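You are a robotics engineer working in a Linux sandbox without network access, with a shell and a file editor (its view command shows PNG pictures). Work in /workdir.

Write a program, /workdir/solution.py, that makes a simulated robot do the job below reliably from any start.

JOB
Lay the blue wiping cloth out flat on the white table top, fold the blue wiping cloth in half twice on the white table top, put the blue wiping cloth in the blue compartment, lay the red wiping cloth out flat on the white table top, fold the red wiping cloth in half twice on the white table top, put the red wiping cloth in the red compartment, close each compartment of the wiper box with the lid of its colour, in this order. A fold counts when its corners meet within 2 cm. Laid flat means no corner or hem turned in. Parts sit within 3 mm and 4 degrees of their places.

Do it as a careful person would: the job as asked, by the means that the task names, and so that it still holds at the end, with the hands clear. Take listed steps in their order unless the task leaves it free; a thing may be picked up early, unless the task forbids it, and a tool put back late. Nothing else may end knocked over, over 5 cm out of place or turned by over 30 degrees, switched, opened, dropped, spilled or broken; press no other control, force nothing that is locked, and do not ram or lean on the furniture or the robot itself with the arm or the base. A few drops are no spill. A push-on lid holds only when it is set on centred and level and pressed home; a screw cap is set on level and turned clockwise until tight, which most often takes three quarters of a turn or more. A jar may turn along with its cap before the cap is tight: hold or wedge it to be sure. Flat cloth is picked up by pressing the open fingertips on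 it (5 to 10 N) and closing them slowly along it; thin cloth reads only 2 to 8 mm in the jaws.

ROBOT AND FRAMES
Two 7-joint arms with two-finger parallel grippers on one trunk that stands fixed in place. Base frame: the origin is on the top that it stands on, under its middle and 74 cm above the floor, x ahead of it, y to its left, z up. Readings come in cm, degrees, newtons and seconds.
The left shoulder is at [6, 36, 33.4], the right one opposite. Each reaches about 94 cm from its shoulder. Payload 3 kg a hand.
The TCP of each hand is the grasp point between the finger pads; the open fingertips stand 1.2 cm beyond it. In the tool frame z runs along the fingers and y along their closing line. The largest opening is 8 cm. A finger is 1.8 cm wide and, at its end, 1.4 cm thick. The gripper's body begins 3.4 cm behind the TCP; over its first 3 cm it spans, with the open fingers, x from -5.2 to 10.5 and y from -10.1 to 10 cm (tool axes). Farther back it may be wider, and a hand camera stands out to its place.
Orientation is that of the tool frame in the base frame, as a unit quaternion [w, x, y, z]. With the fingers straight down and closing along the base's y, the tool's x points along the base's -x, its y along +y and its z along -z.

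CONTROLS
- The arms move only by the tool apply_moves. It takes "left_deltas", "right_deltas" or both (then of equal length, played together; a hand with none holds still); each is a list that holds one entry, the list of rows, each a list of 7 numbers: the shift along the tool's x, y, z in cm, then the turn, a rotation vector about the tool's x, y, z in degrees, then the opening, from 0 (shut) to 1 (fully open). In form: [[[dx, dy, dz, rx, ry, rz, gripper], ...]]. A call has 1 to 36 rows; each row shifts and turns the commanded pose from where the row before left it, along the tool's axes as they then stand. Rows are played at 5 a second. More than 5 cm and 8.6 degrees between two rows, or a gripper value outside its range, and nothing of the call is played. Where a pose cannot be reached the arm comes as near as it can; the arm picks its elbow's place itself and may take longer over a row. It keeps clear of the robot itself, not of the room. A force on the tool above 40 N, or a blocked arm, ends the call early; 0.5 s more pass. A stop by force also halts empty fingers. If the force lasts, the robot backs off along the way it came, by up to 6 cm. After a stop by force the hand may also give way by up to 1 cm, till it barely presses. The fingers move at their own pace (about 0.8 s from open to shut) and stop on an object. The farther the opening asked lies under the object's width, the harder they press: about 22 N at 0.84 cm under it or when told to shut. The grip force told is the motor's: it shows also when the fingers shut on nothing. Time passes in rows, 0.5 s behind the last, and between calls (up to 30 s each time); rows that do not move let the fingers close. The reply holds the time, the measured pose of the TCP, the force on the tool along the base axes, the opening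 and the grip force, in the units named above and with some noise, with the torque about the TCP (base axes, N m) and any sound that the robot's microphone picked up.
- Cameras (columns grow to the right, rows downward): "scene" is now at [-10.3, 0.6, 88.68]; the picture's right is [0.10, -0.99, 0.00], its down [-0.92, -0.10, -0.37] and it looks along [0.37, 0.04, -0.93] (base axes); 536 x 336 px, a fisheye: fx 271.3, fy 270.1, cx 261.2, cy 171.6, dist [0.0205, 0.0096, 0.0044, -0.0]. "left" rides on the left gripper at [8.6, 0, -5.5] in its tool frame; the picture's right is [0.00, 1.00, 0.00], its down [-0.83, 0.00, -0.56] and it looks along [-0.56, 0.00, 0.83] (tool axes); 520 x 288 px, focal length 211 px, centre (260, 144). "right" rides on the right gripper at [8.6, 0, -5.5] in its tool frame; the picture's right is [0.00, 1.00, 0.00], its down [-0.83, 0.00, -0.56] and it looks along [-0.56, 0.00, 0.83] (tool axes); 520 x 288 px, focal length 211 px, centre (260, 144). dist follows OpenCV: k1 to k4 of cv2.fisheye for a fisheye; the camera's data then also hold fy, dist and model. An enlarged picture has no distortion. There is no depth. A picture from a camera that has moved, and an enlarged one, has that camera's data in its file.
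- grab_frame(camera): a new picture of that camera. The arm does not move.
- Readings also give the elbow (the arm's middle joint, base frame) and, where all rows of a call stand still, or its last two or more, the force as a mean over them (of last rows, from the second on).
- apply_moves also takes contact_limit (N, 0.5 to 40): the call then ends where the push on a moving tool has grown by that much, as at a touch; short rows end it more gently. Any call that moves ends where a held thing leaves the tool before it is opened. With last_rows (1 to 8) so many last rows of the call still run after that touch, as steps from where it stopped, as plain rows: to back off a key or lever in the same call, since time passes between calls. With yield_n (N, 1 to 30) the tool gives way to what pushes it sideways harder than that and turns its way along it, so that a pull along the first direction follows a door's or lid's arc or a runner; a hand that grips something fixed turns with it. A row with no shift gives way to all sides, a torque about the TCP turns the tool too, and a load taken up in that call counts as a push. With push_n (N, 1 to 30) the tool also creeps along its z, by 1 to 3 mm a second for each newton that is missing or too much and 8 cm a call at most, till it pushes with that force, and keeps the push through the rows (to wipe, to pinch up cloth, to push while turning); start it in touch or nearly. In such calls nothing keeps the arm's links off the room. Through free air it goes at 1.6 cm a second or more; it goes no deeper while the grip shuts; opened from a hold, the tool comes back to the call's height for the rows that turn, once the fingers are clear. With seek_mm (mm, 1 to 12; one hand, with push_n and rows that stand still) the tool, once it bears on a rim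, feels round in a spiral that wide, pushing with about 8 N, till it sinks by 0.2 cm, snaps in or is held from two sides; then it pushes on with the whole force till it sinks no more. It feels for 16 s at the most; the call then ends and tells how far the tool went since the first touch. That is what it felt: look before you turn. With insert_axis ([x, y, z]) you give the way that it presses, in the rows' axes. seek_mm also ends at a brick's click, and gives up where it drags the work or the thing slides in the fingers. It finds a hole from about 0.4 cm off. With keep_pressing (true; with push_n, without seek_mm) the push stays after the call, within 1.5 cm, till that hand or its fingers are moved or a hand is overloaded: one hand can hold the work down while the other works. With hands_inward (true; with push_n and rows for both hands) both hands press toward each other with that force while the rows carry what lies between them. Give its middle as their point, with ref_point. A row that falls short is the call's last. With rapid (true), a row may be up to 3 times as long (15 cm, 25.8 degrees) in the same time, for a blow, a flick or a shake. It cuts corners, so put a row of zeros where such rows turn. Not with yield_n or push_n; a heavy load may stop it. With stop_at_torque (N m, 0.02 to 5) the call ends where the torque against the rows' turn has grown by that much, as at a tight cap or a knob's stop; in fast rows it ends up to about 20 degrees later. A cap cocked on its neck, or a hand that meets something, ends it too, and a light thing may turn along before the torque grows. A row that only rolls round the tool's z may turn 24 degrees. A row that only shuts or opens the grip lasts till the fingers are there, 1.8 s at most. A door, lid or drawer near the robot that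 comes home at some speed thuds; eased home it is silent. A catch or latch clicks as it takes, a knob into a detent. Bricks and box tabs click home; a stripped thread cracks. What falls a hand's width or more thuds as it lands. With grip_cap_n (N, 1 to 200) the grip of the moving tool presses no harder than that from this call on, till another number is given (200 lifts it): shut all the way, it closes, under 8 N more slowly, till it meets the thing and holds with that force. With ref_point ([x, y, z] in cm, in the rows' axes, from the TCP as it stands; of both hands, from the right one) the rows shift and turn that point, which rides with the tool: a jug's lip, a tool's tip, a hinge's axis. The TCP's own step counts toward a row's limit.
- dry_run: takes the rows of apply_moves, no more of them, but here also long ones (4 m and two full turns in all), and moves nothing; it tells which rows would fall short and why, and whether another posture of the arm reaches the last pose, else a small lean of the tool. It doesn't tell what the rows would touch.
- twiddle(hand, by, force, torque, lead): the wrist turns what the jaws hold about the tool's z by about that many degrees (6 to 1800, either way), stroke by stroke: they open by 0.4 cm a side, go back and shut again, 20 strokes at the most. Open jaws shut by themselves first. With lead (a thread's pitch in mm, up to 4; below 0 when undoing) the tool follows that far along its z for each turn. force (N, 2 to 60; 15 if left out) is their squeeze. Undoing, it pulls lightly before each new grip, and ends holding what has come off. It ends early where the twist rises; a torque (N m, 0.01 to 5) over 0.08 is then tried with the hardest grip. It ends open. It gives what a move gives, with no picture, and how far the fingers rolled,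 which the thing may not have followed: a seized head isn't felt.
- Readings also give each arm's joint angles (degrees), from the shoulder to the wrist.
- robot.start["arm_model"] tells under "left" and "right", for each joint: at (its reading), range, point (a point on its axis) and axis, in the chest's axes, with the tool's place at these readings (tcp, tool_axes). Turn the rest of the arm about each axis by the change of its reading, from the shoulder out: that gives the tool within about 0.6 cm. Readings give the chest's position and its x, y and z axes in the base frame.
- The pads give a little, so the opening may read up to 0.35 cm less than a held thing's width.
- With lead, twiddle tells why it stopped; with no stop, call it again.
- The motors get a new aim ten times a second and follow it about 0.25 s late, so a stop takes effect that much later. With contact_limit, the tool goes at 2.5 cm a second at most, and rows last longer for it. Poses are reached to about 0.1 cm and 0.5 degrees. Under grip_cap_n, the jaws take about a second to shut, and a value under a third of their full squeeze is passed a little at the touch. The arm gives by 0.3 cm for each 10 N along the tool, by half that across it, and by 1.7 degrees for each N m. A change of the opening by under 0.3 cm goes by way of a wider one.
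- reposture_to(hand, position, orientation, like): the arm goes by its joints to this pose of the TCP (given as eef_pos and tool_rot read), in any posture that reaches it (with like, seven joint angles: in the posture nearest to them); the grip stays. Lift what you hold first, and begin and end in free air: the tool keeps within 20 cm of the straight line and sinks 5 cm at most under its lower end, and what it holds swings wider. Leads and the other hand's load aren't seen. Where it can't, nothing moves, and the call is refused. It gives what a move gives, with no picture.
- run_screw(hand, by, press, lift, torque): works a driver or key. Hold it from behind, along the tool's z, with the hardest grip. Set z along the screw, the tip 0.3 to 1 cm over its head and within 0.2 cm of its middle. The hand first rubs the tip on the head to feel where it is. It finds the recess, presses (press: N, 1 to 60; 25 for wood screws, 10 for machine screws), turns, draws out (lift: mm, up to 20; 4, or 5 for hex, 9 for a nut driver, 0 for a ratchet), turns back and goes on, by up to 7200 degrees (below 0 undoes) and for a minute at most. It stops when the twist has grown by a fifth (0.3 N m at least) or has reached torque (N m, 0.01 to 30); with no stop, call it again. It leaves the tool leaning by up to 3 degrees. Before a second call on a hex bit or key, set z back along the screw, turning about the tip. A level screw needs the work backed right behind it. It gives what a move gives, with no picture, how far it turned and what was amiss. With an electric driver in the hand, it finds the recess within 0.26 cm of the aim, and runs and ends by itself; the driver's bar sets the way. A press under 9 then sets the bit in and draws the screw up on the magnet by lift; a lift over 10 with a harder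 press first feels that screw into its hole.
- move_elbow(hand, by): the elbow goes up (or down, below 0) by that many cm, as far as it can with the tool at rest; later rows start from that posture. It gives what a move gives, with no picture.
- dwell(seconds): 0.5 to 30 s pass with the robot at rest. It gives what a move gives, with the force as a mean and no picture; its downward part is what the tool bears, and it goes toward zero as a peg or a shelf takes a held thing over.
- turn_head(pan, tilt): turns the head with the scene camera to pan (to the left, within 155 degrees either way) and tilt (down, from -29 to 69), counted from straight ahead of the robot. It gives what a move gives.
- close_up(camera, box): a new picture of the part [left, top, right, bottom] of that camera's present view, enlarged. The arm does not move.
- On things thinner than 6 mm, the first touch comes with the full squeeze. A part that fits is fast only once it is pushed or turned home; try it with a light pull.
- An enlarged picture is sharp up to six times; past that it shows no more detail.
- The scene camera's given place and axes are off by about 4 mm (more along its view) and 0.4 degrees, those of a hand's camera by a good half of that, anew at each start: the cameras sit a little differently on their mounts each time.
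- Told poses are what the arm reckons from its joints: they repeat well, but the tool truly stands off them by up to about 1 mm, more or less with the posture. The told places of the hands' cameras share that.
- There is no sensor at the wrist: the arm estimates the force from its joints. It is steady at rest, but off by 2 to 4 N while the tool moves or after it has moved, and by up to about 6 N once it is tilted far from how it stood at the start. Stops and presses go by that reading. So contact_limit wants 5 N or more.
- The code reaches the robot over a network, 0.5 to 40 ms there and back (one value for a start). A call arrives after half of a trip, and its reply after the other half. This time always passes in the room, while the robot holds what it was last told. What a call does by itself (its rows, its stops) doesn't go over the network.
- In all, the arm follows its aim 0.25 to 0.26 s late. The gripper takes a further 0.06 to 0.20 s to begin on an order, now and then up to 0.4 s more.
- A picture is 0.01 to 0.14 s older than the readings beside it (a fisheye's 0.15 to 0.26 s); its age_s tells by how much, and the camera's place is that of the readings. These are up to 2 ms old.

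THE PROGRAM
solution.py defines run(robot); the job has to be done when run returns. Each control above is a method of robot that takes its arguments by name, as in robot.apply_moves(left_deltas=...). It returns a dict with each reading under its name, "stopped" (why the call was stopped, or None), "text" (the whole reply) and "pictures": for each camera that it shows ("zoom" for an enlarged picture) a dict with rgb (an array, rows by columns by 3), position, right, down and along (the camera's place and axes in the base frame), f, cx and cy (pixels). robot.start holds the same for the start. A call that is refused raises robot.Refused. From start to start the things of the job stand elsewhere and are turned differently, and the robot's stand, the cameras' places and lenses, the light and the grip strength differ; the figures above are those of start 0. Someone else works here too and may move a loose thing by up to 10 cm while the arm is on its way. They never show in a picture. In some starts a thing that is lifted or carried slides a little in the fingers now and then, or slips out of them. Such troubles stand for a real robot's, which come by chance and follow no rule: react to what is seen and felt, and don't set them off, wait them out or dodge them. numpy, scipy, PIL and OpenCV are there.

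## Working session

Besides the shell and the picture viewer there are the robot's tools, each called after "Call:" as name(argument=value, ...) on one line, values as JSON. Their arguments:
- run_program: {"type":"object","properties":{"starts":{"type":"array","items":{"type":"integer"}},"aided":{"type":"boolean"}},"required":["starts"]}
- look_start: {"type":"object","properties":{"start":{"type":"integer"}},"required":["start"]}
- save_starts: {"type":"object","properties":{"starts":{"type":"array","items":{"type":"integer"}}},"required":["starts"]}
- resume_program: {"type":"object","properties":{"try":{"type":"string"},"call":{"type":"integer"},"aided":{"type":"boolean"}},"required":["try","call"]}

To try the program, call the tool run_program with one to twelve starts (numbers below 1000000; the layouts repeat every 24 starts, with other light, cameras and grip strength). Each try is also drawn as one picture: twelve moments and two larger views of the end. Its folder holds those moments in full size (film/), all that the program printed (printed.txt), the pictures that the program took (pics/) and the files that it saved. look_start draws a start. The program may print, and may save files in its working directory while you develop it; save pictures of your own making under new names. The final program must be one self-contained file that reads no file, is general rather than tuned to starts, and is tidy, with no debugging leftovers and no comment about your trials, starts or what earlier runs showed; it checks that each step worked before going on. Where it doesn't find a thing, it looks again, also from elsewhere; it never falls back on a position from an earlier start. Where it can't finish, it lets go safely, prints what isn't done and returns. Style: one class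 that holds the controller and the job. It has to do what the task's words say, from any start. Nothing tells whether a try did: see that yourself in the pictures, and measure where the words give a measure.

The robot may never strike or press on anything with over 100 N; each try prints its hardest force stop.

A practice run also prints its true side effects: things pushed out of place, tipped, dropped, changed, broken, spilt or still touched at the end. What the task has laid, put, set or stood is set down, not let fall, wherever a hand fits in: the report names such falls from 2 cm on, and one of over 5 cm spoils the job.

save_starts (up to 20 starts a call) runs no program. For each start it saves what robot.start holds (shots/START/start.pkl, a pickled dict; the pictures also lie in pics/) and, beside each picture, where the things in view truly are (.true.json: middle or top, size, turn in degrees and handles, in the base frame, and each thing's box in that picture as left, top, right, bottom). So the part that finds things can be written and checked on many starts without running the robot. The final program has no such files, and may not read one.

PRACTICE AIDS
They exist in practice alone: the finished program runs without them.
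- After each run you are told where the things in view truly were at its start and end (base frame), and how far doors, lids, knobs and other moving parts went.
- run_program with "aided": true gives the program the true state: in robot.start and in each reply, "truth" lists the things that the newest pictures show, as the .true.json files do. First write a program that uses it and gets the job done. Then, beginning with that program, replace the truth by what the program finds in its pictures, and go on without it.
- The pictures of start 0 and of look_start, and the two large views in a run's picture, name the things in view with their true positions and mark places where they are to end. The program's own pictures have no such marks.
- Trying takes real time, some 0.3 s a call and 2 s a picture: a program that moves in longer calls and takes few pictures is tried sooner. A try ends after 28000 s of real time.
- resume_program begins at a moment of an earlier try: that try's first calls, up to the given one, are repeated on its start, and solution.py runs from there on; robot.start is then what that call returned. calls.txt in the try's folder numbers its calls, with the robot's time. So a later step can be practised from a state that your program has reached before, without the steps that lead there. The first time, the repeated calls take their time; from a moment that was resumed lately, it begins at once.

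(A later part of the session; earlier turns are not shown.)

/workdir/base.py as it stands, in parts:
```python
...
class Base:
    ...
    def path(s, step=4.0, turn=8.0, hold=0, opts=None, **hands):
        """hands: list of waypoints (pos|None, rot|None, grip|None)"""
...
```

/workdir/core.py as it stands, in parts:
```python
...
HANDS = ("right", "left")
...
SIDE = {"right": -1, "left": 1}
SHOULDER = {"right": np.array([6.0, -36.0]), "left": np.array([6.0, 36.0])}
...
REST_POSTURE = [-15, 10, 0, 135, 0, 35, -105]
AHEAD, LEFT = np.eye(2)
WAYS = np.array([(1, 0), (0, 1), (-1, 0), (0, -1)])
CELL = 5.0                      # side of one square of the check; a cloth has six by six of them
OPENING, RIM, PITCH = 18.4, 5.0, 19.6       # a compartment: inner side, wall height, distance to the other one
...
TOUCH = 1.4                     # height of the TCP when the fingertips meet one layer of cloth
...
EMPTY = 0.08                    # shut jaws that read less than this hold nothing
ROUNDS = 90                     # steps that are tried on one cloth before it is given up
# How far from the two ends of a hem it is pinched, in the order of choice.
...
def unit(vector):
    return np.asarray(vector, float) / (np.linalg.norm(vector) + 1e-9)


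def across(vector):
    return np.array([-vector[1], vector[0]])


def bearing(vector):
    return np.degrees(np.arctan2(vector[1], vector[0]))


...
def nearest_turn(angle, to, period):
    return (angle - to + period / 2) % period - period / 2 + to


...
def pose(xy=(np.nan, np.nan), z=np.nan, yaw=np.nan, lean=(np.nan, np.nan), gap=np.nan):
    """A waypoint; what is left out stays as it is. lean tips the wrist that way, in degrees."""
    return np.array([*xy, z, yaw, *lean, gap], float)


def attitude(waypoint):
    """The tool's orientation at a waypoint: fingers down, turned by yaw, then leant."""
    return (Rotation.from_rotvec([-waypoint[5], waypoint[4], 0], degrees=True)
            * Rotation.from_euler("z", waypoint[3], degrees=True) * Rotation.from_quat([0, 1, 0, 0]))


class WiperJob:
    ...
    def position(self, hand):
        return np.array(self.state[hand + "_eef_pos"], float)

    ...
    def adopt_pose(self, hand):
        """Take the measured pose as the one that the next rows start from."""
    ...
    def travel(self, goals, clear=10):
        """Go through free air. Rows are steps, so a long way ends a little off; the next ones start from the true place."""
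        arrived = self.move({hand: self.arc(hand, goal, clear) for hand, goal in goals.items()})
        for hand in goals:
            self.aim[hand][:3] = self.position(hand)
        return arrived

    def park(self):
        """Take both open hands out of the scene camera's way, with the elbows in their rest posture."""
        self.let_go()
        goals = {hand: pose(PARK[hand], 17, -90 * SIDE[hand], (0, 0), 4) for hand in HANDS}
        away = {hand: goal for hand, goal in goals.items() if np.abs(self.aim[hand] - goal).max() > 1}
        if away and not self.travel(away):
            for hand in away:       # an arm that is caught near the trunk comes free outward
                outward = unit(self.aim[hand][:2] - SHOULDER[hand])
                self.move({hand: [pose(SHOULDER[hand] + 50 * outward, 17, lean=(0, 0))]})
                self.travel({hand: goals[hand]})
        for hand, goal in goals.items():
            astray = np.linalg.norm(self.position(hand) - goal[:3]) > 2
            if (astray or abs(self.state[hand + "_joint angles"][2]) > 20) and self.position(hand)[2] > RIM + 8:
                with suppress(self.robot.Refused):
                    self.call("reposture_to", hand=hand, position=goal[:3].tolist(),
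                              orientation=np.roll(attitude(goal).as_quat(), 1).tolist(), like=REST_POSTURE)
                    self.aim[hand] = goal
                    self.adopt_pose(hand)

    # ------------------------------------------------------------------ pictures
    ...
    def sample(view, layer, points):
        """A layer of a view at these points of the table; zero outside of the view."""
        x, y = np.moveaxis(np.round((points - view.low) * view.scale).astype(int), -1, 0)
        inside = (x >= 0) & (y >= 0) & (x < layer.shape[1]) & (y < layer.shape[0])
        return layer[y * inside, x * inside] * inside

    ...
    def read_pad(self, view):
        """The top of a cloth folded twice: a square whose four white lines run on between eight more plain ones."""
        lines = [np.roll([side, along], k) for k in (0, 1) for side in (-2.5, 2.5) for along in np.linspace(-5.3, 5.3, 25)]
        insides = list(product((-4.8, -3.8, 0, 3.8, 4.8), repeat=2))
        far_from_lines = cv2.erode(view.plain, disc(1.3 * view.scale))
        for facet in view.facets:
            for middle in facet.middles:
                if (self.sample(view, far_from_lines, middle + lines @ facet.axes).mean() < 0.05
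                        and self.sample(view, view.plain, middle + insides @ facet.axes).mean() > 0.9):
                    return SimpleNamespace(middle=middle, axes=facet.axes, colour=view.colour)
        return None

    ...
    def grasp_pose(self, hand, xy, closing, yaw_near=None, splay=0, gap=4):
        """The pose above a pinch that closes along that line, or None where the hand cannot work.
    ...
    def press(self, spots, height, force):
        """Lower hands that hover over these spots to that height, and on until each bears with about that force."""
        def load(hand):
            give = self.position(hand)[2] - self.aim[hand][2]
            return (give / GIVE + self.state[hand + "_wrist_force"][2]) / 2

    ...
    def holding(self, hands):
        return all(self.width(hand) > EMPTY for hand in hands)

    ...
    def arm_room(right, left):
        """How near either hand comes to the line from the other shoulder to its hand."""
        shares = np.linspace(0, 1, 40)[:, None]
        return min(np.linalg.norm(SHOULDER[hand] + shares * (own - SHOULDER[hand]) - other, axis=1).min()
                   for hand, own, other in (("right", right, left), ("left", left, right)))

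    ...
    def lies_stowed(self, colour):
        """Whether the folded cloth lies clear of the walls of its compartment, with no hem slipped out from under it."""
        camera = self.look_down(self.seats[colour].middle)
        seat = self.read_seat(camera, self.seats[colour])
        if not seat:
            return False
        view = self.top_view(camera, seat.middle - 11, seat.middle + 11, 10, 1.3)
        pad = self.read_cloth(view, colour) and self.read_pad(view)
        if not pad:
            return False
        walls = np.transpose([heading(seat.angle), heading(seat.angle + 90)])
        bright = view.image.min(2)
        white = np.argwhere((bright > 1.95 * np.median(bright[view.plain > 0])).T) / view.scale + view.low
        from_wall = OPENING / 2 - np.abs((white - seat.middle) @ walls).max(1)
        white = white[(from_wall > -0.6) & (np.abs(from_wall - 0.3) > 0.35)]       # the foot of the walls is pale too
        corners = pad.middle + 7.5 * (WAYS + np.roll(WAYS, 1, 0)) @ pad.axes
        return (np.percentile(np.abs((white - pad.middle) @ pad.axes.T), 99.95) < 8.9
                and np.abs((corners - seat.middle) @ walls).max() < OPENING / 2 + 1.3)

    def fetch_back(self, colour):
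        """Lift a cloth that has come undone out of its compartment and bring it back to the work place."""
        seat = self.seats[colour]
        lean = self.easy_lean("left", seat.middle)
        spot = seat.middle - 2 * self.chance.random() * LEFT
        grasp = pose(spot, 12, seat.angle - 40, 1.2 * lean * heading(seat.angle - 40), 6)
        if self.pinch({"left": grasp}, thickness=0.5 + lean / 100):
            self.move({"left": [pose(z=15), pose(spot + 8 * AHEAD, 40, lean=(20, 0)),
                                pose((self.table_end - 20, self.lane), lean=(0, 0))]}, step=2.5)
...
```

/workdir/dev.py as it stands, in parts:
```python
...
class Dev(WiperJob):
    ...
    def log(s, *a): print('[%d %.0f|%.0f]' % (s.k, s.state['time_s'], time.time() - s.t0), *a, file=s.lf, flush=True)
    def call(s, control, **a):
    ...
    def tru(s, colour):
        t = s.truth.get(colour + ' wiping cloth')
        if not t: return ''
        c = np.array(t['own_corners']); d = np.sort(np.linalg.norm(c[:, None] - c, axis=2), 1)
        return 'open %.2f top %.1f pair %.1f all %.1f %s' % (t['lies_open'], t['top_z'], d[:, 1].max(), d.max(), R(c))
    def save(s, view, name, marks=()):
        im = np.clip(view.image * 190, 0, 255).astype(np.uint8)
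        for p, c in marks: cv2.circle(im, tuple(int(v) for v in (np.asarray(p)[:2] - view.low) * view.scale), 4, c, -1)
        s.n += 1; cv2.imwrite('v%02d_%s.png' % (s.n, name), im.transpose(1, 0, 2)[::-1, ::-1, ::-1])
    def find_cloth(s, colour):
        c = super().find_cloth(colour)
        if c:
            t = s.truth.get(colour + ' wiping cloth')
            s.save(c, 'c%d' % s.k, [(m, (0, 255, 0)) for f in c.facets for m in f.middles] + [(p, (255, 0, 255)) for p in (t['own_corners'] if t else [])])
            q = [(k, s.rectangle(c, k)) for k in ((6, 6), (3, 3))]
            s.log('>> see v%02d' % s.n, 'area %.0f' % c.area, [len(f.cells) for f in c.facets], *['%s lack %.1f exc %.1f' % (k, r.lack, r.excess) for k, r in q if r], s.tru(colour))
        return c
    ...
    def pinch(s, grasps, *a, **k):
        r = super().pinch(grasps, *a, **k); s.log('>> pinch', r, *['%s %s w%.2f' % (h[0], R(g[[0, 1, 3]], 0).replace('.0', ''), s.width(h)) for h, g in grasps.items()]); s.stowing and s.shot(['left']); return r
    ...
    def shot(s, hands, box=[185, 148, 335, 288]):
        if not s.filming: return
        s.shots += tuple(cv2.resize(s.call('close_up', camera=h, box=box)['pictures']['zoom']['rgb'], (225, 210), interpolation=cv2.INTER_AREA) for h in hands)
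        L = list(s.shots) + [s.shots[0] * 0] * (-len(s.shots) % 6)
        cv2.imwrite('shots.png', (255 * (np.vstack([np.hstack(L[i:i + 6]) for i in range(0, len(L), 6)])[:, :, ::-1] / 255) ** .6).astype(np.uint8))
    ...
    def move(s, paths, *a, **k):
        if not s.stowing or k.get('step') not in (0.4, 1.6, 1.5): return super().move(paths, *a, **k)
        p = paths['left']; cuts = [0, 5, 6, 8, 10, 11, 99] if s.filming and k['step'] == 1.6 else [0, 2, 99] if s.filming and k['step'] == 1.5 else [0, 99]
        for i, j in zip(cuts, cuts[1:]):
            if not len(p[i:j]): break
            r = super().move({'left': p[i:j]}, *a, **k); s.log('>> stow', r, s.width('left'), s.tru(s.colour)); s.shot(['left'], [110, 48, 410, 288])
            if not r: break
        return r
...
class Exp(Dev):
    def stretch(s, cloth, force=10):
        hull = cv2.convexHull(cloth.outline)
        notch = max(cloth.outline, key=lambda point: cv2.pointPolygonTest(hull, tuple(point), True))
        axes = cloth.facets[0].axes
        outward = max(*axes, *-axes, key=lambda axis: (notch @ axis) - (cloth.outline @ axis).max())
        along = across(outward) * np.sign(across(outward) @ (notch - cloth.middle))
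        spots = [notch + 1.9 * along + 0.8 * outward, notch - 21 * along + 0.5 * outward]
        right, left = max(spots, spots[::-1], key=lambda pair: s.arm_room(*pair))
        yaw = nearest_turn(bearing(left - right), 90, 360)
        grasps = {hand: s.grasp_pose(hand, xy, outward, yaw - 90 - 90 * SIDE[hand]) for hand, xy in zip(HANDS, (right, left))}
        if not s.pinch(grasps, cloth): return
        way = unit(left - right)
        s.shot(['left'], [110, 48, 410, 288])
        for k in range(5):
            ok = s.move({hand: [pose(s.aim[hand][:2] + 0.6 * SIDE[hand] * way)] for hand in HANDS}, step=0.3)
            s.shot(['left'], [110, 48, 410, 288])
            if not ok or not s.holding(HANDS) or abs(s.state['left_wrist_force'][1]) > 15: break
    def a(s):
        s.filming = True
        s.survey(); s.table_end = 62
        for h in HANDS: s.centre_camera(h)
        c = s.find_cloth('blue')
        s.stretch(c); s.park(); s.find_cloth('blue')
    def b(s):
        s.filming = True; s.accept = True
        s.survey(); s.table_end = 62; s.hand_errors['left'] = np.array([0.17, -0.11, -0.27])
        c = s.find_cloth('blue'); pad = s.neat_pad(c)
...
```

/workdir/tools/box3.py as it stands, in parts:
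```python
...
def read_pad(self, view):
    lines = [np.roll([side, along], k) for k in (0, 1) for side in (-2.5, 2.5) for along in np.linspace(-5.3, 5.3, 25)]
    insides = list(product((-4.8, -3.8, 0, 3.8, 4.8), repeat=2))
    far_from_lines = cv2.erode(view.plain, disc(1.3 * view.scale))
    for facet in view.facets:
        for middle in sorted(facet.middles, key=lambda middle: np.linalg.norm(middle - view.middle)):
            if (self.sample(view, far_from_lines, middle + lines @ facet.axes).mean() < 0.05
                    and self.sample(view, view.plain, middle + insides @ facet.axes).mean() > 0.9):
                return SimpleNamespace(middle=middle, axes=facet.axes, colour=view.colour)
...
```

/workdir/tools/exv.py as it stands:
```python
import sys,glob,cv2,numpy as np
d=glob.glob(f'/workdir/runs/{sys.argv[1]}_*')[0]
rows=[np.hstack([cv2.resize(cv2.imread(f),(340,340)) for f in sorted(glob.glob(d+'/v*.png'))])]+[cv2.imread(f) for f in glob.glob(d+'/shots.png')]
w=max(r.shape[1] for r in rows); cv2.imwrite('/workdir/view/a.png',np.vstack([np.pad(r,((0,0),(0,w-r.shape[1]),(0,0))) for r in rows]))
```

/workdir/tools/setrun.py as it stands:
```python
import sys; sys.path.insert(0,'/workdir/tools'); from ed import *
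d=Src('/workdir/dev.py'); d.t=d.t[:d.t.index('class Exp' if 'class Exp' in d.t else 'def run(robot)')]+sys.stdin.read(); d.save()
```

```bash
cd /workdir && python3 - <<'E'
import sys; sys.path.insert(0,'tools'); from ed import *
s=Src()
s.rep('''                outward = unit(self.aim[hand][:2] - SHOULDER[hand])
                self.move({hand: [pose(SHOULDER[hand] + 50 * outward, 17, lean=(0, 0))]})
                self.travel({hand: goals[hand]})
''','''                free = SHOULDER[hand] + 50 * unit(self.aim[hand][:2] - SHOULDER[hand])
                self.move({hand: [pose(z=max(self.aim[hand][2], 10)), pose(free, 17, lean=(0, 0))]})
                wrist_rolled_over = abs(self.state[hand + "_joint angles"][4]) > 90
                if wrist_rolled_over and self.position(hand)[2] > 7:
                    self.reposture(hand, np.r_[free, 22, goals[hand][3:]])
                self.travel({hand: goals[hand]})
''')
s.rep('''                with suppress(self.robot.Refused):
                    self.call("reposture_to", hand=hand, position=goal[:3].tolist(),
                              orientation=np.roll(attitude(goal).as_quat(), 1).tolist(), like=REST_POSTURE)
                    self.aim[hand] = goal
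                    self.adopt_pose(hand)
''','''                self.reposture(hand, goal)

    def reposture(self, hand, goal):
        """Take an arm to that pose by its joints and into its rest posture, if there is a way."""
        with suppress(self.robot.Refused):
            self.call("reposture_to", hand=hand, position=goal[:3].tolist(),
                      orientation=np.roll(attitude(goal).as_quat(), 1).tolist(), like=REST_POSTURE)
            self.aim[hand] = goal
            self.adopt_pose(hand)
''')
s.save()
d=Src('/workdir/dev.py')
a=d.t.index("        along = across(outward) * np.sign"); b=d.t.index("    def a(s):")
d.t=d.t[:a]+'''        along = across(outward) * np.sign(across(outward) @ (notch - cloth.middle))
        notch = notch + (0, -0.85)
        hold = notch - 22 * outward - 2 * along
        s.travel({'right': pose(notch - 4 * outward, 10, 0, (0, 0), 0), 'left': pose(hold, 10, -150, (15, 5), 0)})
        s.move({'left': [pose(z=TOUCH + 1)], 'right': [pose(z=TOUCH + 1)]}, step=3, hold=1)
        s.press({'left': hold}, TOUCH, 14)
        s.press({'right': notch - 4 * outward}, TOUCH + 0.05, 3)
        s.shot(['right'], [110, 48, 410, 288])
        for k in (-1, 1, 4):
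            s.move({'right': [pose(notch + k * outward)]}, step=0.5)
            s.shot(['right'], [110, 48, 410, 288])
'''+d.t[b:]
d.rep("s.stretch(c); s.park(); s.find_cloth('blue')","""s.stretch(c); s.park(); s.find_cloth('blue')
        g = pose((38, -14), 16, 90, (0, 0), 4)
        s.call('reposture_to', hand='right', position=g[:3].tolist(), orientation=np.roll(attitude(g).as_quat(), 1).tolist(), like=[45, 15, -10, 146, 160, -20, -180])
        s.aim['right'] = g; s.adopt_pose('right'); s.move({'right': [pose(z=10)]}); s.park()""")
d.save()
E
```

```text
(no output)
```

Call:
resume_program(try="101_start7204", call=73, aided=true)

```text
start 7204: the program ran to its end; ended at 187 s after 26 calls; force stops 0; side effects: none; picture: runs/105_start7204/film.png
truly, at the start (base frame, cm): blue wiping cloth middle [47.4, -18.1, 1.9], its own corners [[46.9, -18.7, 0.1], [42.6, -7.7, 0.1], [44.3, -19.0, 5.0], [56.2, -20.0, 0.1]], 26% lying open; white table top top [19.5, 11.0, 0.0], turned 90.0 degrees; blue compartment top [48.3, 39.0, 0.4], turned 90.0 degrees; red wiping cloth middle [23.4, -16.2, 1.4], its own corners [[23.9, -26.2, 0.1], [26.6, -17.5, 0.1], [29.5, -3.4, 0.1], [12.9, -19.6, 0.1]], 32% lying open; red compartment top [28.7, 39.0, 0.4], turned 90.0 degrees; blue lid middle [15.4, 62.7, 1.8], turned 20.0 degrees; red lid middle [43.3, 73.7, 1.8], turned -37.0 degrees
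truly, at the end (base frame, cm): blue wiping cloth middle [35.2, 1.1, 0.3], its own corners [[22.9, -13.0, 1.8], [20.6, 10.7, 0.1], [47.8, 16.2, 0.2], [50.7, -11.3, 0.1]], 88% lying open; white table top top [19.5, 11.0, 0.0], turned 90.0 degrees; blue compartment top [48.3, 39.0, 0.4], turned 90.0 degrees; red wiping cloth middle [49.1, -42.7, 2.5], its own corners [[48.4, -46.4, 0.1], [51.2, -31.0, 0.3], [58.7, -41.6, 0.1], [40.0, -42.9, 0.1]], 24% lying open; red compartment top [28.7, 39.0, 0.4], turned 90.0 degrees; blue lid middle [15.4, 62.7, 1.8], turned 20.0 degrees; red lid middle [43.3, 73.7, 1.8], turned -37.0 degrees; wiper box middle [38.5, 39.0, 2.5], turned 90.0 degrees
```

```bash
cd /workdir; cat runs/105*/log.txt | cut -c1-230; python3 tools/exv.py 105
```

```text
[1 155|1] > survey 29.2 62.5
[4 155|3] > survey 29.2 62
[5 155|4] >> see v01 area 788 [30] open 0.94 top 1.8 pair 29.1 all 40.1 [[26.0,-12.6,1.7],[24.0,13.1,0.2],[53.3,16.8,0.2],[53.3,-12.3,0.1]]
[6 159|8] app r [29.98,11.39,9.85] F [-0.0,-1.0,1.0] w 0.0 q [49,21,14,131,-11,29,71]
[6 159|8] app l [48.24,9.7,9.88] F [-0.0,1.0,0.0] w 0.0 q [-2,23,31,130,-1,42,-122]
[7 161|10] app r [30.04,11.5,2.48] F [0.0,-0.0,-1.0] w 0.0 q [52,31,10,128,-15,21,74]
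[7 161|10] app l [48.27,9.78,2.32] F [-0.0,1.0,-0.0] w 0.0 q [1,34,26,128,-6,33,-119]
[8 162|11] app l [48.28,9.66,1.59] F [-2.0,2.0,4.0] w 0.0 q [2,35,26,128,-7,32,-119]
[9 163|13] app l [48.28,9.67,1.56] F [-3.0,0.0,12.0] w 0.0 q [2,35,26,128,-7,32,-119]
[10 165|17] app r [30.11,11.45,1.48] F [-0.0,-1.0,0.0] w 0.0 q [52,33,9,128,-15,20,74]
[11 165|18] app r [30.13,11.48,1.41] F [1.0,-1.0,0.0] w 0.0 q [52,33,9,128,-15,20,74]
[13 167|23] app r [27.12,11.33,1.47] F [1.0,-2.0,2.0] w 0.0 q [55,32,9,131,-16,18,77]
[15 168|27] app r [25.34,11.37,1.56] F [6.0,-2.0,3.0] w 0.0 q [57,31,9,132,-16,18,79]
[17 170|32] app r [22.94,11.31,1.64] F [17.0,-2.0,4.0] w 0.0 q [60,30,8,134,-16,16,82]
[19 173|39] app r [22.08,11.21,9.98] F [1.0,-1.0,0.0] w 6.01 q [56,17,14,138,-9,26,78]
[19 173|39] app l [48.2,9.73,10.0] F [0.0,0.0,-2.0] w 5.96 q [-3,22,32,130,-1,42,-121]
[20 177|44] app r [53.1,-44.0,17.21] F [-1.0,-1.0,0.0] w 4.0 q [-7,3,-2,142,0,35,-100]
[20 177|44] app l [46.94,61.95,17.16] F [2.0,1.0,0.0] w 3.96 q [-34,4,2,140,-0,36,-122]
[21 177|46] > survey 29.2 62
[22 177|47] >> see v02 area 731 [18, 9] open 0.88 top 2.6 pair 27.7 all 38.4 [[22.9,-13.0,1.8],[20.6,10.7,0.1],[47.8,16.2,0.2],[50.7,-11.3,0.1]]
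[23 180|50] rep r [37.99,-14.0,16.03] F [1.0,-1.0,1.0] w 4.0 q [-42,-45,84,153,61,53,-98]
[24 181|51] app r [38.02,-13.94,9.96] F [0.0,-2.0,0.0] w 4.0 q [-54,-42,100,152,69,45,-103]
[25 184|53] app r [52.9,-44.09,16.94] F [0.0,-1.0,0.0] w 4.0 q [-105,-39,96,138,53,52,-136]
[26 187|55] rep r [53.01,-43.98,16.95] F [0.0,-2.0,0.0] w 4.0 q [-13,4,3,142,-0,35,-100]
```

View /workdir/view/a.png

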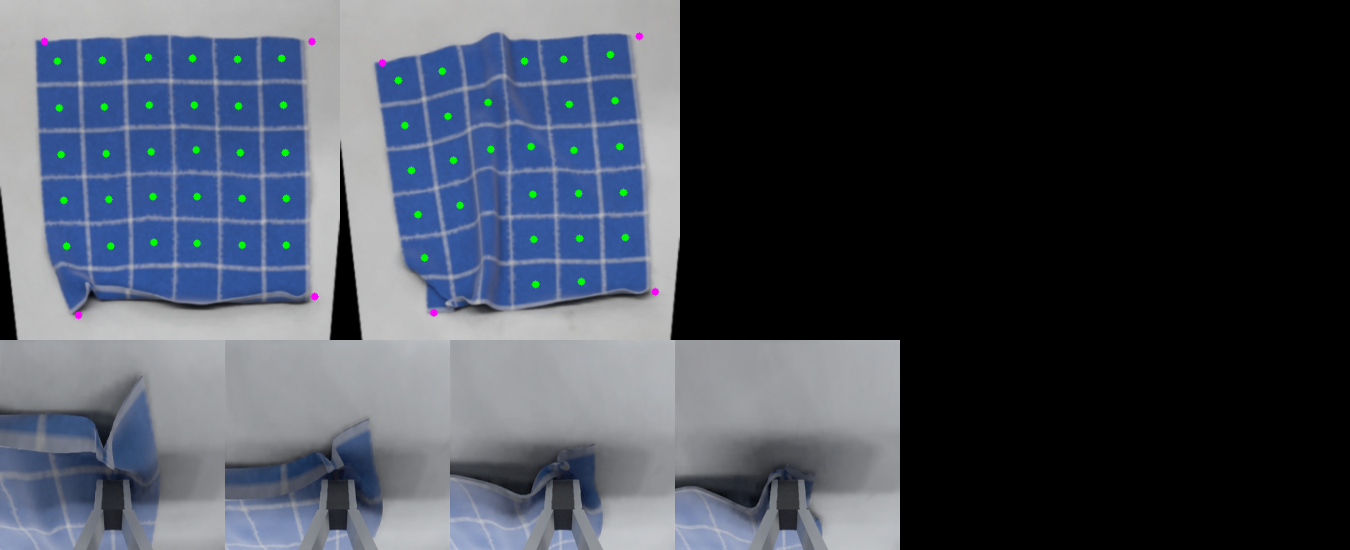

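```bash
cd /workdir && python3 - <<'E'
import sys; sys.path.insert(0,'tools'); from ed import *
d=Src('/workdir/dev.py')
a=d.t.index("        notch = notch + (0, -0.85)"); b=d.t.index("    def a(s):")
d.t=d.t[:a]+'''        spots = [notch + 2.2 * along - 0.8 * outward, notch - 20 * along + 0.5 * outward]
        right, left = max(spots, spots[::-1], key=lambda pair: s.arm_room(*pair))
        yaw = nearest_turn(bearing(left - right), 90, 360)
        grasps = {hand: s.grasp_pose(hand, xy, outward, yaw - 90 - 90 * SIDE[hand], gap=5) for hand, xy in zip(HANDS, (right, left))}
        if not s.pinch(grasps, cloth, thickness=0.15): return
        way = unit(left - right)
        for k in range(9):
            ok = s.move({hand: [pose(s.aim[hand][:2] + (0.5 if k else 1.2) * SIDE[hand] * way)] for hand in HANDS}, step=0.3)
            s.log(s.tru('blue'))
            if not ok or not s.holding(HANDS) or abs(s.state['left_wrist_force'][1]) > 28: break
'''+d.t[b:]
d.rep("g = pose((38, -14), 16, 90, (0, 0), 4)","g = pose((36, -14), 16, 60, (-16, -10), 4)")
d.rep("like=[45, 15, -10, 146, 160, -20, -180]","like=[45, 15, -10, 146, 160, -20, -200]")
d.rep("s.move({'right': [pose(z=10)]}); s.park()","s.move({'right': [pose(z=10, lean=(0, 0))]}); s.park()")
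d.save()
E
```

```text
(no output)
```

Call:
resume_program(try="101_start7204", call=73, aided=true)

```text
start 7204: the program ran to its end; ended at 199 s after 31 calls; force stops 5, the hardest at 40 N; side effects: none; picture: runs/106_start7204/film.png
truly, at the start (base frame, cm): blue wiping cloth middle [47.4, -18.1, 1.9], its own corners [[46.9, -18.7, 0.1], [42.6, -7.7, 0.1], [44.3, -19.0, 5.0], [56.2, -20.0, 0.1]], 26% lying open; white table top top [19.5, 11.0, 0.0], turned 90.0 degrees; blue compartment top [48.3, 39.0, 0.4], turned 90.0 degrees; red wiping cloth middle [23.4, -16.2, 1.4], its own corners [[23.9, -26.2, 0.1], [26.6, -17.5, 0.1], [29.5, -3.4, 0.1], [12.9, -19.6, 0.1]], 32% lying open; red compartment top [28.7, 39.0, 0.4], turned 90.0 degrees; blue lid middle [15.4, 62.7, 1.8], turned 20.0 degrees; red lid middle [43.3, 73.7, 1.8], turned -37.0 degrees
truly, at the end (base frame, cm): blue wiping cloth middle [36.6, 1.3, 0.2], its own corners [[22.6, -13.4, 1.2], [24.9, 12.2, 0.1], [51.3, 16.2, 0.2], [50.9, -12.8, 0.1]], 94% lying open; white table top top [19.5, 11.0, 0.0], turned 90.0 degrees; blue compartment top [48.3, 39.0, 0.4], turned 90.0 degrees; red wiping cloth middle [49.1, -42.7, 2.5], its own corners [[48.4, -46.4, 0.1], [51.2, -31.0, 0.3], [58.7, -41.6, 0.1], [40.0, -42.9, 0.1]], 24% lying open; red compartment top [28.7, 39.0, 0.4], turned 90.0 degrees; red lid middle [43.3, 73.7, 1.8], turned -37.0 degrees; wiper box middle [38.5, 39.0, 2.5], turned 90.0 degrees
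```

```bash
cd /workdir; cat runs/106*/log.txt | cut -c1-200 | tail -n +16; python3 tools/exv.py 106
```

```text
[12 164|21] app l [26.73,13.56,1.49] F [1.0,0.0,2.0] w 4.99 q [11,19,26,160,-62,17,9]
[12 164|21] >> STOP stopped in row 1 (left hand): the force on the tool passed its limit at 40 N (the readings
[13 165|23] app r [25.95,-8.49,1.35] F [1.0,-2.0,1.0] w 4.99 q [44,20,-1,159,-49,0,1]
[13 165|23] app l [26.69,13.65,1.6] F [0.0,0.0,1.0] w 4.99 q [10,19,26,160,-62,17,9]
[13 165|23] >> STOP stopped in row 1 (left hand): the force on the tool passed its limit at 40 N (the readings
[14 166|26] app r [25.99,-8.47,1.34] F [0.0,-1.0,1.0] w 4.99 q [45,20,-1,159,-49,0,1]
[14 166|26] app l [26.81,13.58,1.53] F [1.0,1.0,3.0] w 4.99 q [11,19,26,160,-62,17,9]
[14 166|26] >> STOP stopped in row 2 (left hand): the force on the tool passed its limit at 40 N (the readings
[15 168|29] app r [25.96,-8.57,1.34] F [0.0,-2.0,-0.0] w 4.99 q [46,20,-2,159,-50,-0,2]
[15 168|29] app l [26.81,13.57,1.57] F [-0.0,0.0,2.0] w 4.99 q [11,19,26,160,-62,17,9]
[15 168|29] >> STOP stopped in row 2 (left hand): the force on the tool passed its limit at 40 N (the readings
[16 172|42] app r [26.01,-8.55,1.37] F [-0.0,-1.0,4.0] w 0.2 q [46,20,-3,159,-50,-0,2]
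[16 172|42] app l [26.83,13.54,1.5] F [0.0,1.0,8.0] w 0.24 q [11,19,25,159,-64,17,10]
[17 173|46] app r [25.96,-8.56,2.81] F [1.0,-1.0,-0.0] w 0.2 q [40,16,4,161,-46,2,-2]
[17 173|46] app l [26.77,13.61,2.77] F [1.0,-0.0,-2.0] w 0.24 q [9,16,28,161,-57,18,5]
[17 173|46] >> pinch True r [26,-8,91] w0.20 l [27,14,-89] w0.24
[18 174|50] app r [25.97,-9.43,2.91] F [1.0,10.0,0.0] w 0.2 q [41,16,1,162,-48,1,-1]
[18 174|50] app l [26.88,14.45,2.9] F [1.0,-9.0,-1.0] w 0.24 q [8,15,28,162,-58,16,4]
[18 174|50] open 0.86 top 4.5 pair 26.0 all 38.3 [[25.3,-11.9,4.5],[26.4,13.6,0.9],[51.1,16.1,0.2],[50.9,-12.7,0.1]]
[19 175|53] app r [26.06,-9.64,2.98] F [2.0,18.0,-0.0] w 0.2 q [42,16,-0,162,-49,0,-1]
[19 175|53] app l [26.91,14.67,2.89] F [-1.0,-18.0,-1.0] w 0.24 q [8,15,27,163,-60,16,4]
[19 175|53] open 0.86 top 4.5 pair 25.9 all 38.5 [[25.4,-12.3,4.5],[26.4,13.8,0.9],[51.1,16.1,0.2],[50.9,-12.8,0.1]]
[20 176|57] app r [26.08,-9.84,3.03] F [2.0,27.0,-1.0] w 0.2 q [42,16,-1,163,-50,-0,-0]
[20 176|57] app l [26.93,14.82,2.96] F [-0.0,-27.0,1.0] w 0.24 q [8,14,27,163,-60,15,4]
[20 176|57] open 0.86 top 4.5 pair 25.9 all 38.7 [[25.4,-12.5,4.5],[26.5,13.9,0.9],[51.1,16.1,0.2],[50.9,-12.8,0.1]]
[21 177|60] app r [26.04,-10.25,3.01] F [2.0,28.0,0.0] w 0.2 q [43,16,-3,163,-51,-1,0]
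[21 177|60] app l [26.99,15.36,3.04] F [0.0,-28.0,1.0] w 0.24 q [7,14,26,164,-60,15,4]
[21 177|60] open 0.87 top 3.6 pair 25.3 all 40.0 [[25.8,-14.5,2.4],[26.5,14.5,1.0],[51.4,16.1,0.2],[50.9,-12.8,0.1]]
[22 180|68] app r [25.84,-11.29,9.88] F [1.0,-1.0,-1.0] w 5.98 q [20,-6,36,171,13,14,-48]
[22 180|68] app l [26.87,16.33,9.8] F [1.0,0.0,-1.0] w 6.04 q [9,-11,41,172,3,22,-43]
[23 185|72] app r [53.09,-44.0,16.87] F [-0.0,-0.0,-0.0] w 4.0 q [-11,4,1,142,-0,35,-100]
[23 185|72] app l [47.02,62.06,16.81] F [1.0,1.0,0.0] w 3.94 q [-29,5,-3,140,1,35,-123]
[24 185|74] > survey 29.2 62
[25 185|75] >> see v02 area 778 [31] (6, 6) lack 4.4 exc -0.2 open 0.94 top 2.3 pair 28.3 all 41.2 [[22.6,-13.4,1.2],[24.9,12.2,0.1],[51.3,16.2,0.2],[50.9,-12.8,0.1]]
[26 189|79] rep r [36.01,-14.01,16.0] F [0.0,-2.0,0.0] w 4.0 q [6,3,36,142,163,-18,-183]
[27 190|80] app r [35.98,-13.91,9.96] F [-0.0,-0.0,0.0] w 4.0 q [6,26,37,130,152,-33,-175]
[28 192|82] app r [40.09,-18.63,11.13] F [-1.0,-1.0,0.0] w 4.0 q [7,23,24,127,164,-33,-202]
[28 192|82] >> ! right hand out of reach, approached as far as the arm can: row 3 (row 3: joint 5, 6 at its end (1 is at the shoulder); short by 2.2 cm and 2.0 degrees)
[29 192|83] app r [40.38,-18.49,11.18] F [0.0,-1.0,0.0] w 4.0 q [7,23,24,126,164,-33,-202]
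[29 192|83] >> ! right hand out of reach, approached as far as the arm can: row 2 (row 2: joint 5, 6 at its end (1 is at the shoulder); short by 4.1 cm and 1.0 degrees)
[30 197|89] rep r [50.56,-13.28,22.01] F [1.0,-1.0,-0.0] w 4.0 q [23,1,4,136,0,43,-63]
[31 199|92] app r [52.98,-44.03,17.1] F [1.0,-0.0,1.0] w 4.0 q [3,3,-13,142,1,35,-101]
```

View /workdir/view/a.png

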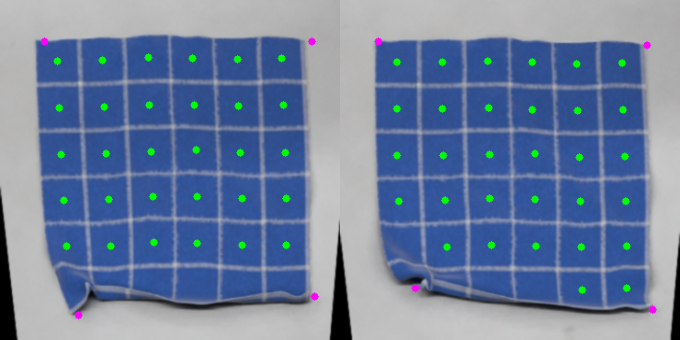

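```bash
cd /workdir && python3 - <<'E'
import sys; sys.path.insert(0,'tools'); from ed import *
s=Src()
s.rep("            for middle in facet.middles:\n                if (self.sample(view, far","            for middle in sorted(facet.middles, key=lambda middle: np.linalg.norm(middle - view.middle)):\n                if (self.sample(view, far")
s.rep("ROUNDS = 90 ","ROUNDS = 50 ")
s.rep('''        corners = pad.middle + 7.5 * (WAYS + np.roll(WAYS, 1, 0)) @ pad.axes
        return (np.percentile(np.abs((white - pad.middle) @ pad.axes.T), 99.95) < 8.9
                and np.abs((corners - seat.middle) @ walls).max() < OPENING / 2 + 1.3)
''','''        corners = pad.middle + 7.5 * (WAYS + np.roll(WAYS, 1, 0)) @ pad.axes
        return self.hems_meet(pad, white) and np.abs((corners - seat.middle) @ walls).max() < OPENING / 2 + 1.3

    @staticmethod
    def hems_meet(pad, white):
        """Whether the white points of a stowed cloth end with its top layer, above all where its four corners lie."""
        way = min(*pad.axes, *-pad.axes, key=lambda axis: axis @ LEFT)
        out, aside = np.array([way, -across(way)]) @ (white - pad.middle).T
        last_line = out[(np.abs(out - CELL / 2) < 1.8) & (np.abs(aside - CELL) < 1.2)]
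        return (len(last_line) > 0 and np.percentile(np.abs([out, aside]), 99.95) < 8.9
                and np.percentile(out[aside > 1.5], 99.5) - np.median(last_line) < CELL + 0.9)
''')
s.save()
E
python3 - <<'E'
import sys; sys.path.insert(0,'/workdir/tools'); from padpics import *
import pickle
n=0
for name,k,f,colour,c in pickle.load(open('/tmp/box.pkl','rb')):
    cam=load(f); J.look_down=lambda *a:cam; J.seats[colour]=SimpleNamespace(middle=cam['position'][:2],angle=0.)
    t=None if c is None else round(np.linalg.norm(c[:,None]-c,axis=2).max(),1)
    r=J.lies_stowed(colour); n+=bool(r)
    if not r or (t and t>1.95): print(name,k,colour,bool(r),t)
print(n)
E
cp core.py solution.py; cp core.py old/core_1000.py; python3 -m pyflakes solution.py 2>&1 | head; python3 -c "import solution"; diff old/core_0730.py solution.py | wc -l
```

```text
082_3000 150 blue True 2.6
082_3001 128 blue True 2.3
082_3003 131 blue True 2.2
082_3007 150 blue False 3.6
091_3013 136 blue False 2.4
091_3016 144 blue True 4.2
091_3019 140 blue True 2.7
091_3020 124 blue False 1.7
094_4016 183 blue True 2.0
099_5050 297 red True 2.1
101_7206 132 blue False None
101_7218 1540 red False None
106
python3.13: No module named pyflakes
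47
```

```bash
cd /workdir && python3 - <<'E'
import sys; sys.path.insert(0,'tools'); from ed import *
s=Src()
s.rep("and np.percentile(out[aside > 1.5], 99.5) - np.median(last_line) < CELL + 0.9)","and -1 < np.percentile(out[aside > 1.5], 99.5) - np.median(last_line) - CELL < 0.9)")
s.save()
E
python3 - <<'E'
import sys; sys.path.insert(0,'/workdir/tools'); from padpics import *
import pickle
n=0
for name,k,f,colour,c in pickle.load(open('/tmp/box.pkl','rb')):
    cam=load(f); J.look_down=lambda *a:cam; J.seats[colour]=SimpleNamespace(middle=cam['position'][:2],angle=0.)
    t=None if c is None else round(np.linalg.norm(c[:,None]-c,axis=2).max(),1)
    r=J.lies_stowed(colour); n+=bool(r)
    if not r: print(name,k,colour,bool(r),t)
print(n)
E
python3 tools/pad101.py runs/101_start7200 runs/101_start7222 | wc -l
cp core.py solution.py; cp core.py old/core_1000.py; python3 -c "import solution"; diff old/core_0730.py solution.py
```

```text
082_3007 150 blue False 3.6
091_3013 136 blue False 2.4
091_3016 144 blue False 4.2
091_3020 124 blue False 1.7
101_7206 132 blue False None
101_7218 1540 red False None
105
12
31c31
< ROUNDS = 90                     # steps that are tried on one cloth before it is given up
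---
> ROUNDS = 50                     # steps that are tried on one cloth before it is given up
204,205c204,208
<                 outward = unit(self.aim[hand][:2] - SHOULDER[hand])
<                 self.move({hand: [pose(SHOULDER[hand] + 50 * outward, 17, lean=(0, 0))]})
---
>                 free = SHOULDER[hand] + 50 * unit(self.aim[hand][:2] - SHOULDER[hand])
>                 self.move({hand: [pose(z=max(self.aim[hand][2], 10)), pose(free, 17, lean=(0, 0))]})
>                 wrist_rolled_over = abs(self.state[hand + "_joint angles"][4]) > 90
>                 if wrist_rolled_over and self.position(hand)[2] > 7:
>                     self.reposture(hand, np.r_[free, 22, goals[hand][3:]])
210,214c213,221
<                 with suppress(self.robot.Refused):
<                     self.call("reposture_to", hand=hand, position=goal[:3].tolist(),
<                               orientation=np.roll(attitude(goal).as_quat(), 1).tolist(), like=REST_POSTURE)
<                     self.aim[hand] = goal
<                     self.adopt_pose(hand)
---
>                 self.reposture(hand, goal)
> 
>     def reposture(self, hand, goal):
>         """Take an arm to that pose by its joints and into its rest posture, if there is a way."""
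>         with suppress(self.robot.Refused):
>             self.call("reposture_to", hand=hand, position=goal[:3].tolist(),
>                       orientation=np.roll(attitude(goal).as_quat(), 1).tolist(), like=REST_POSTURE)
>             self.aim[hand] = goal
>             self.adopt_pose(hand)
449c456
<             for middle in facet.middles:
---
>             for middle in sorted(facet.middles, key=lambda middle: np.linalg.norm(middle - view.middle)):
875,876c882,891
<         return (np.percentile(np.abs((white - pad.middle) @ pad.axes.T), 99.95) < 8.9
<                 and np.abs((corners - seat.middle) @ walls).max() < OPENING / 2 + 1.3)
---
>         return self.hems_meet(pad, white) and np.abs((corners - seat.middle) @ walls).max() < OPENING / 2 + 1.3
> 
>     @staticmethod
>     def hems_meet(pad, white):
>         """Whether the white points of a stowed cloth end with its top layer, above all where its four corners lie."""
>         way = min(*pad.axes, *-pad.axes, key=lambda axis: axis @ LEFT)
>         out, aside = np.array([way, -across(way)]) @ (white - pad.middle).T
>         last_line = out[(np.abs(out - CELL / 2) < 1.8) & (np.abs(aside - CELL) < 1.2)]
>         return (len(last_line) > 0 and np.percentile(np.abs([out, aside]), 99.95) < 8.9
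>                 and -1 < np.percentile(out[aside > 1.5], 99.5) - np.median(last_line) - CELL < 0.9)
```

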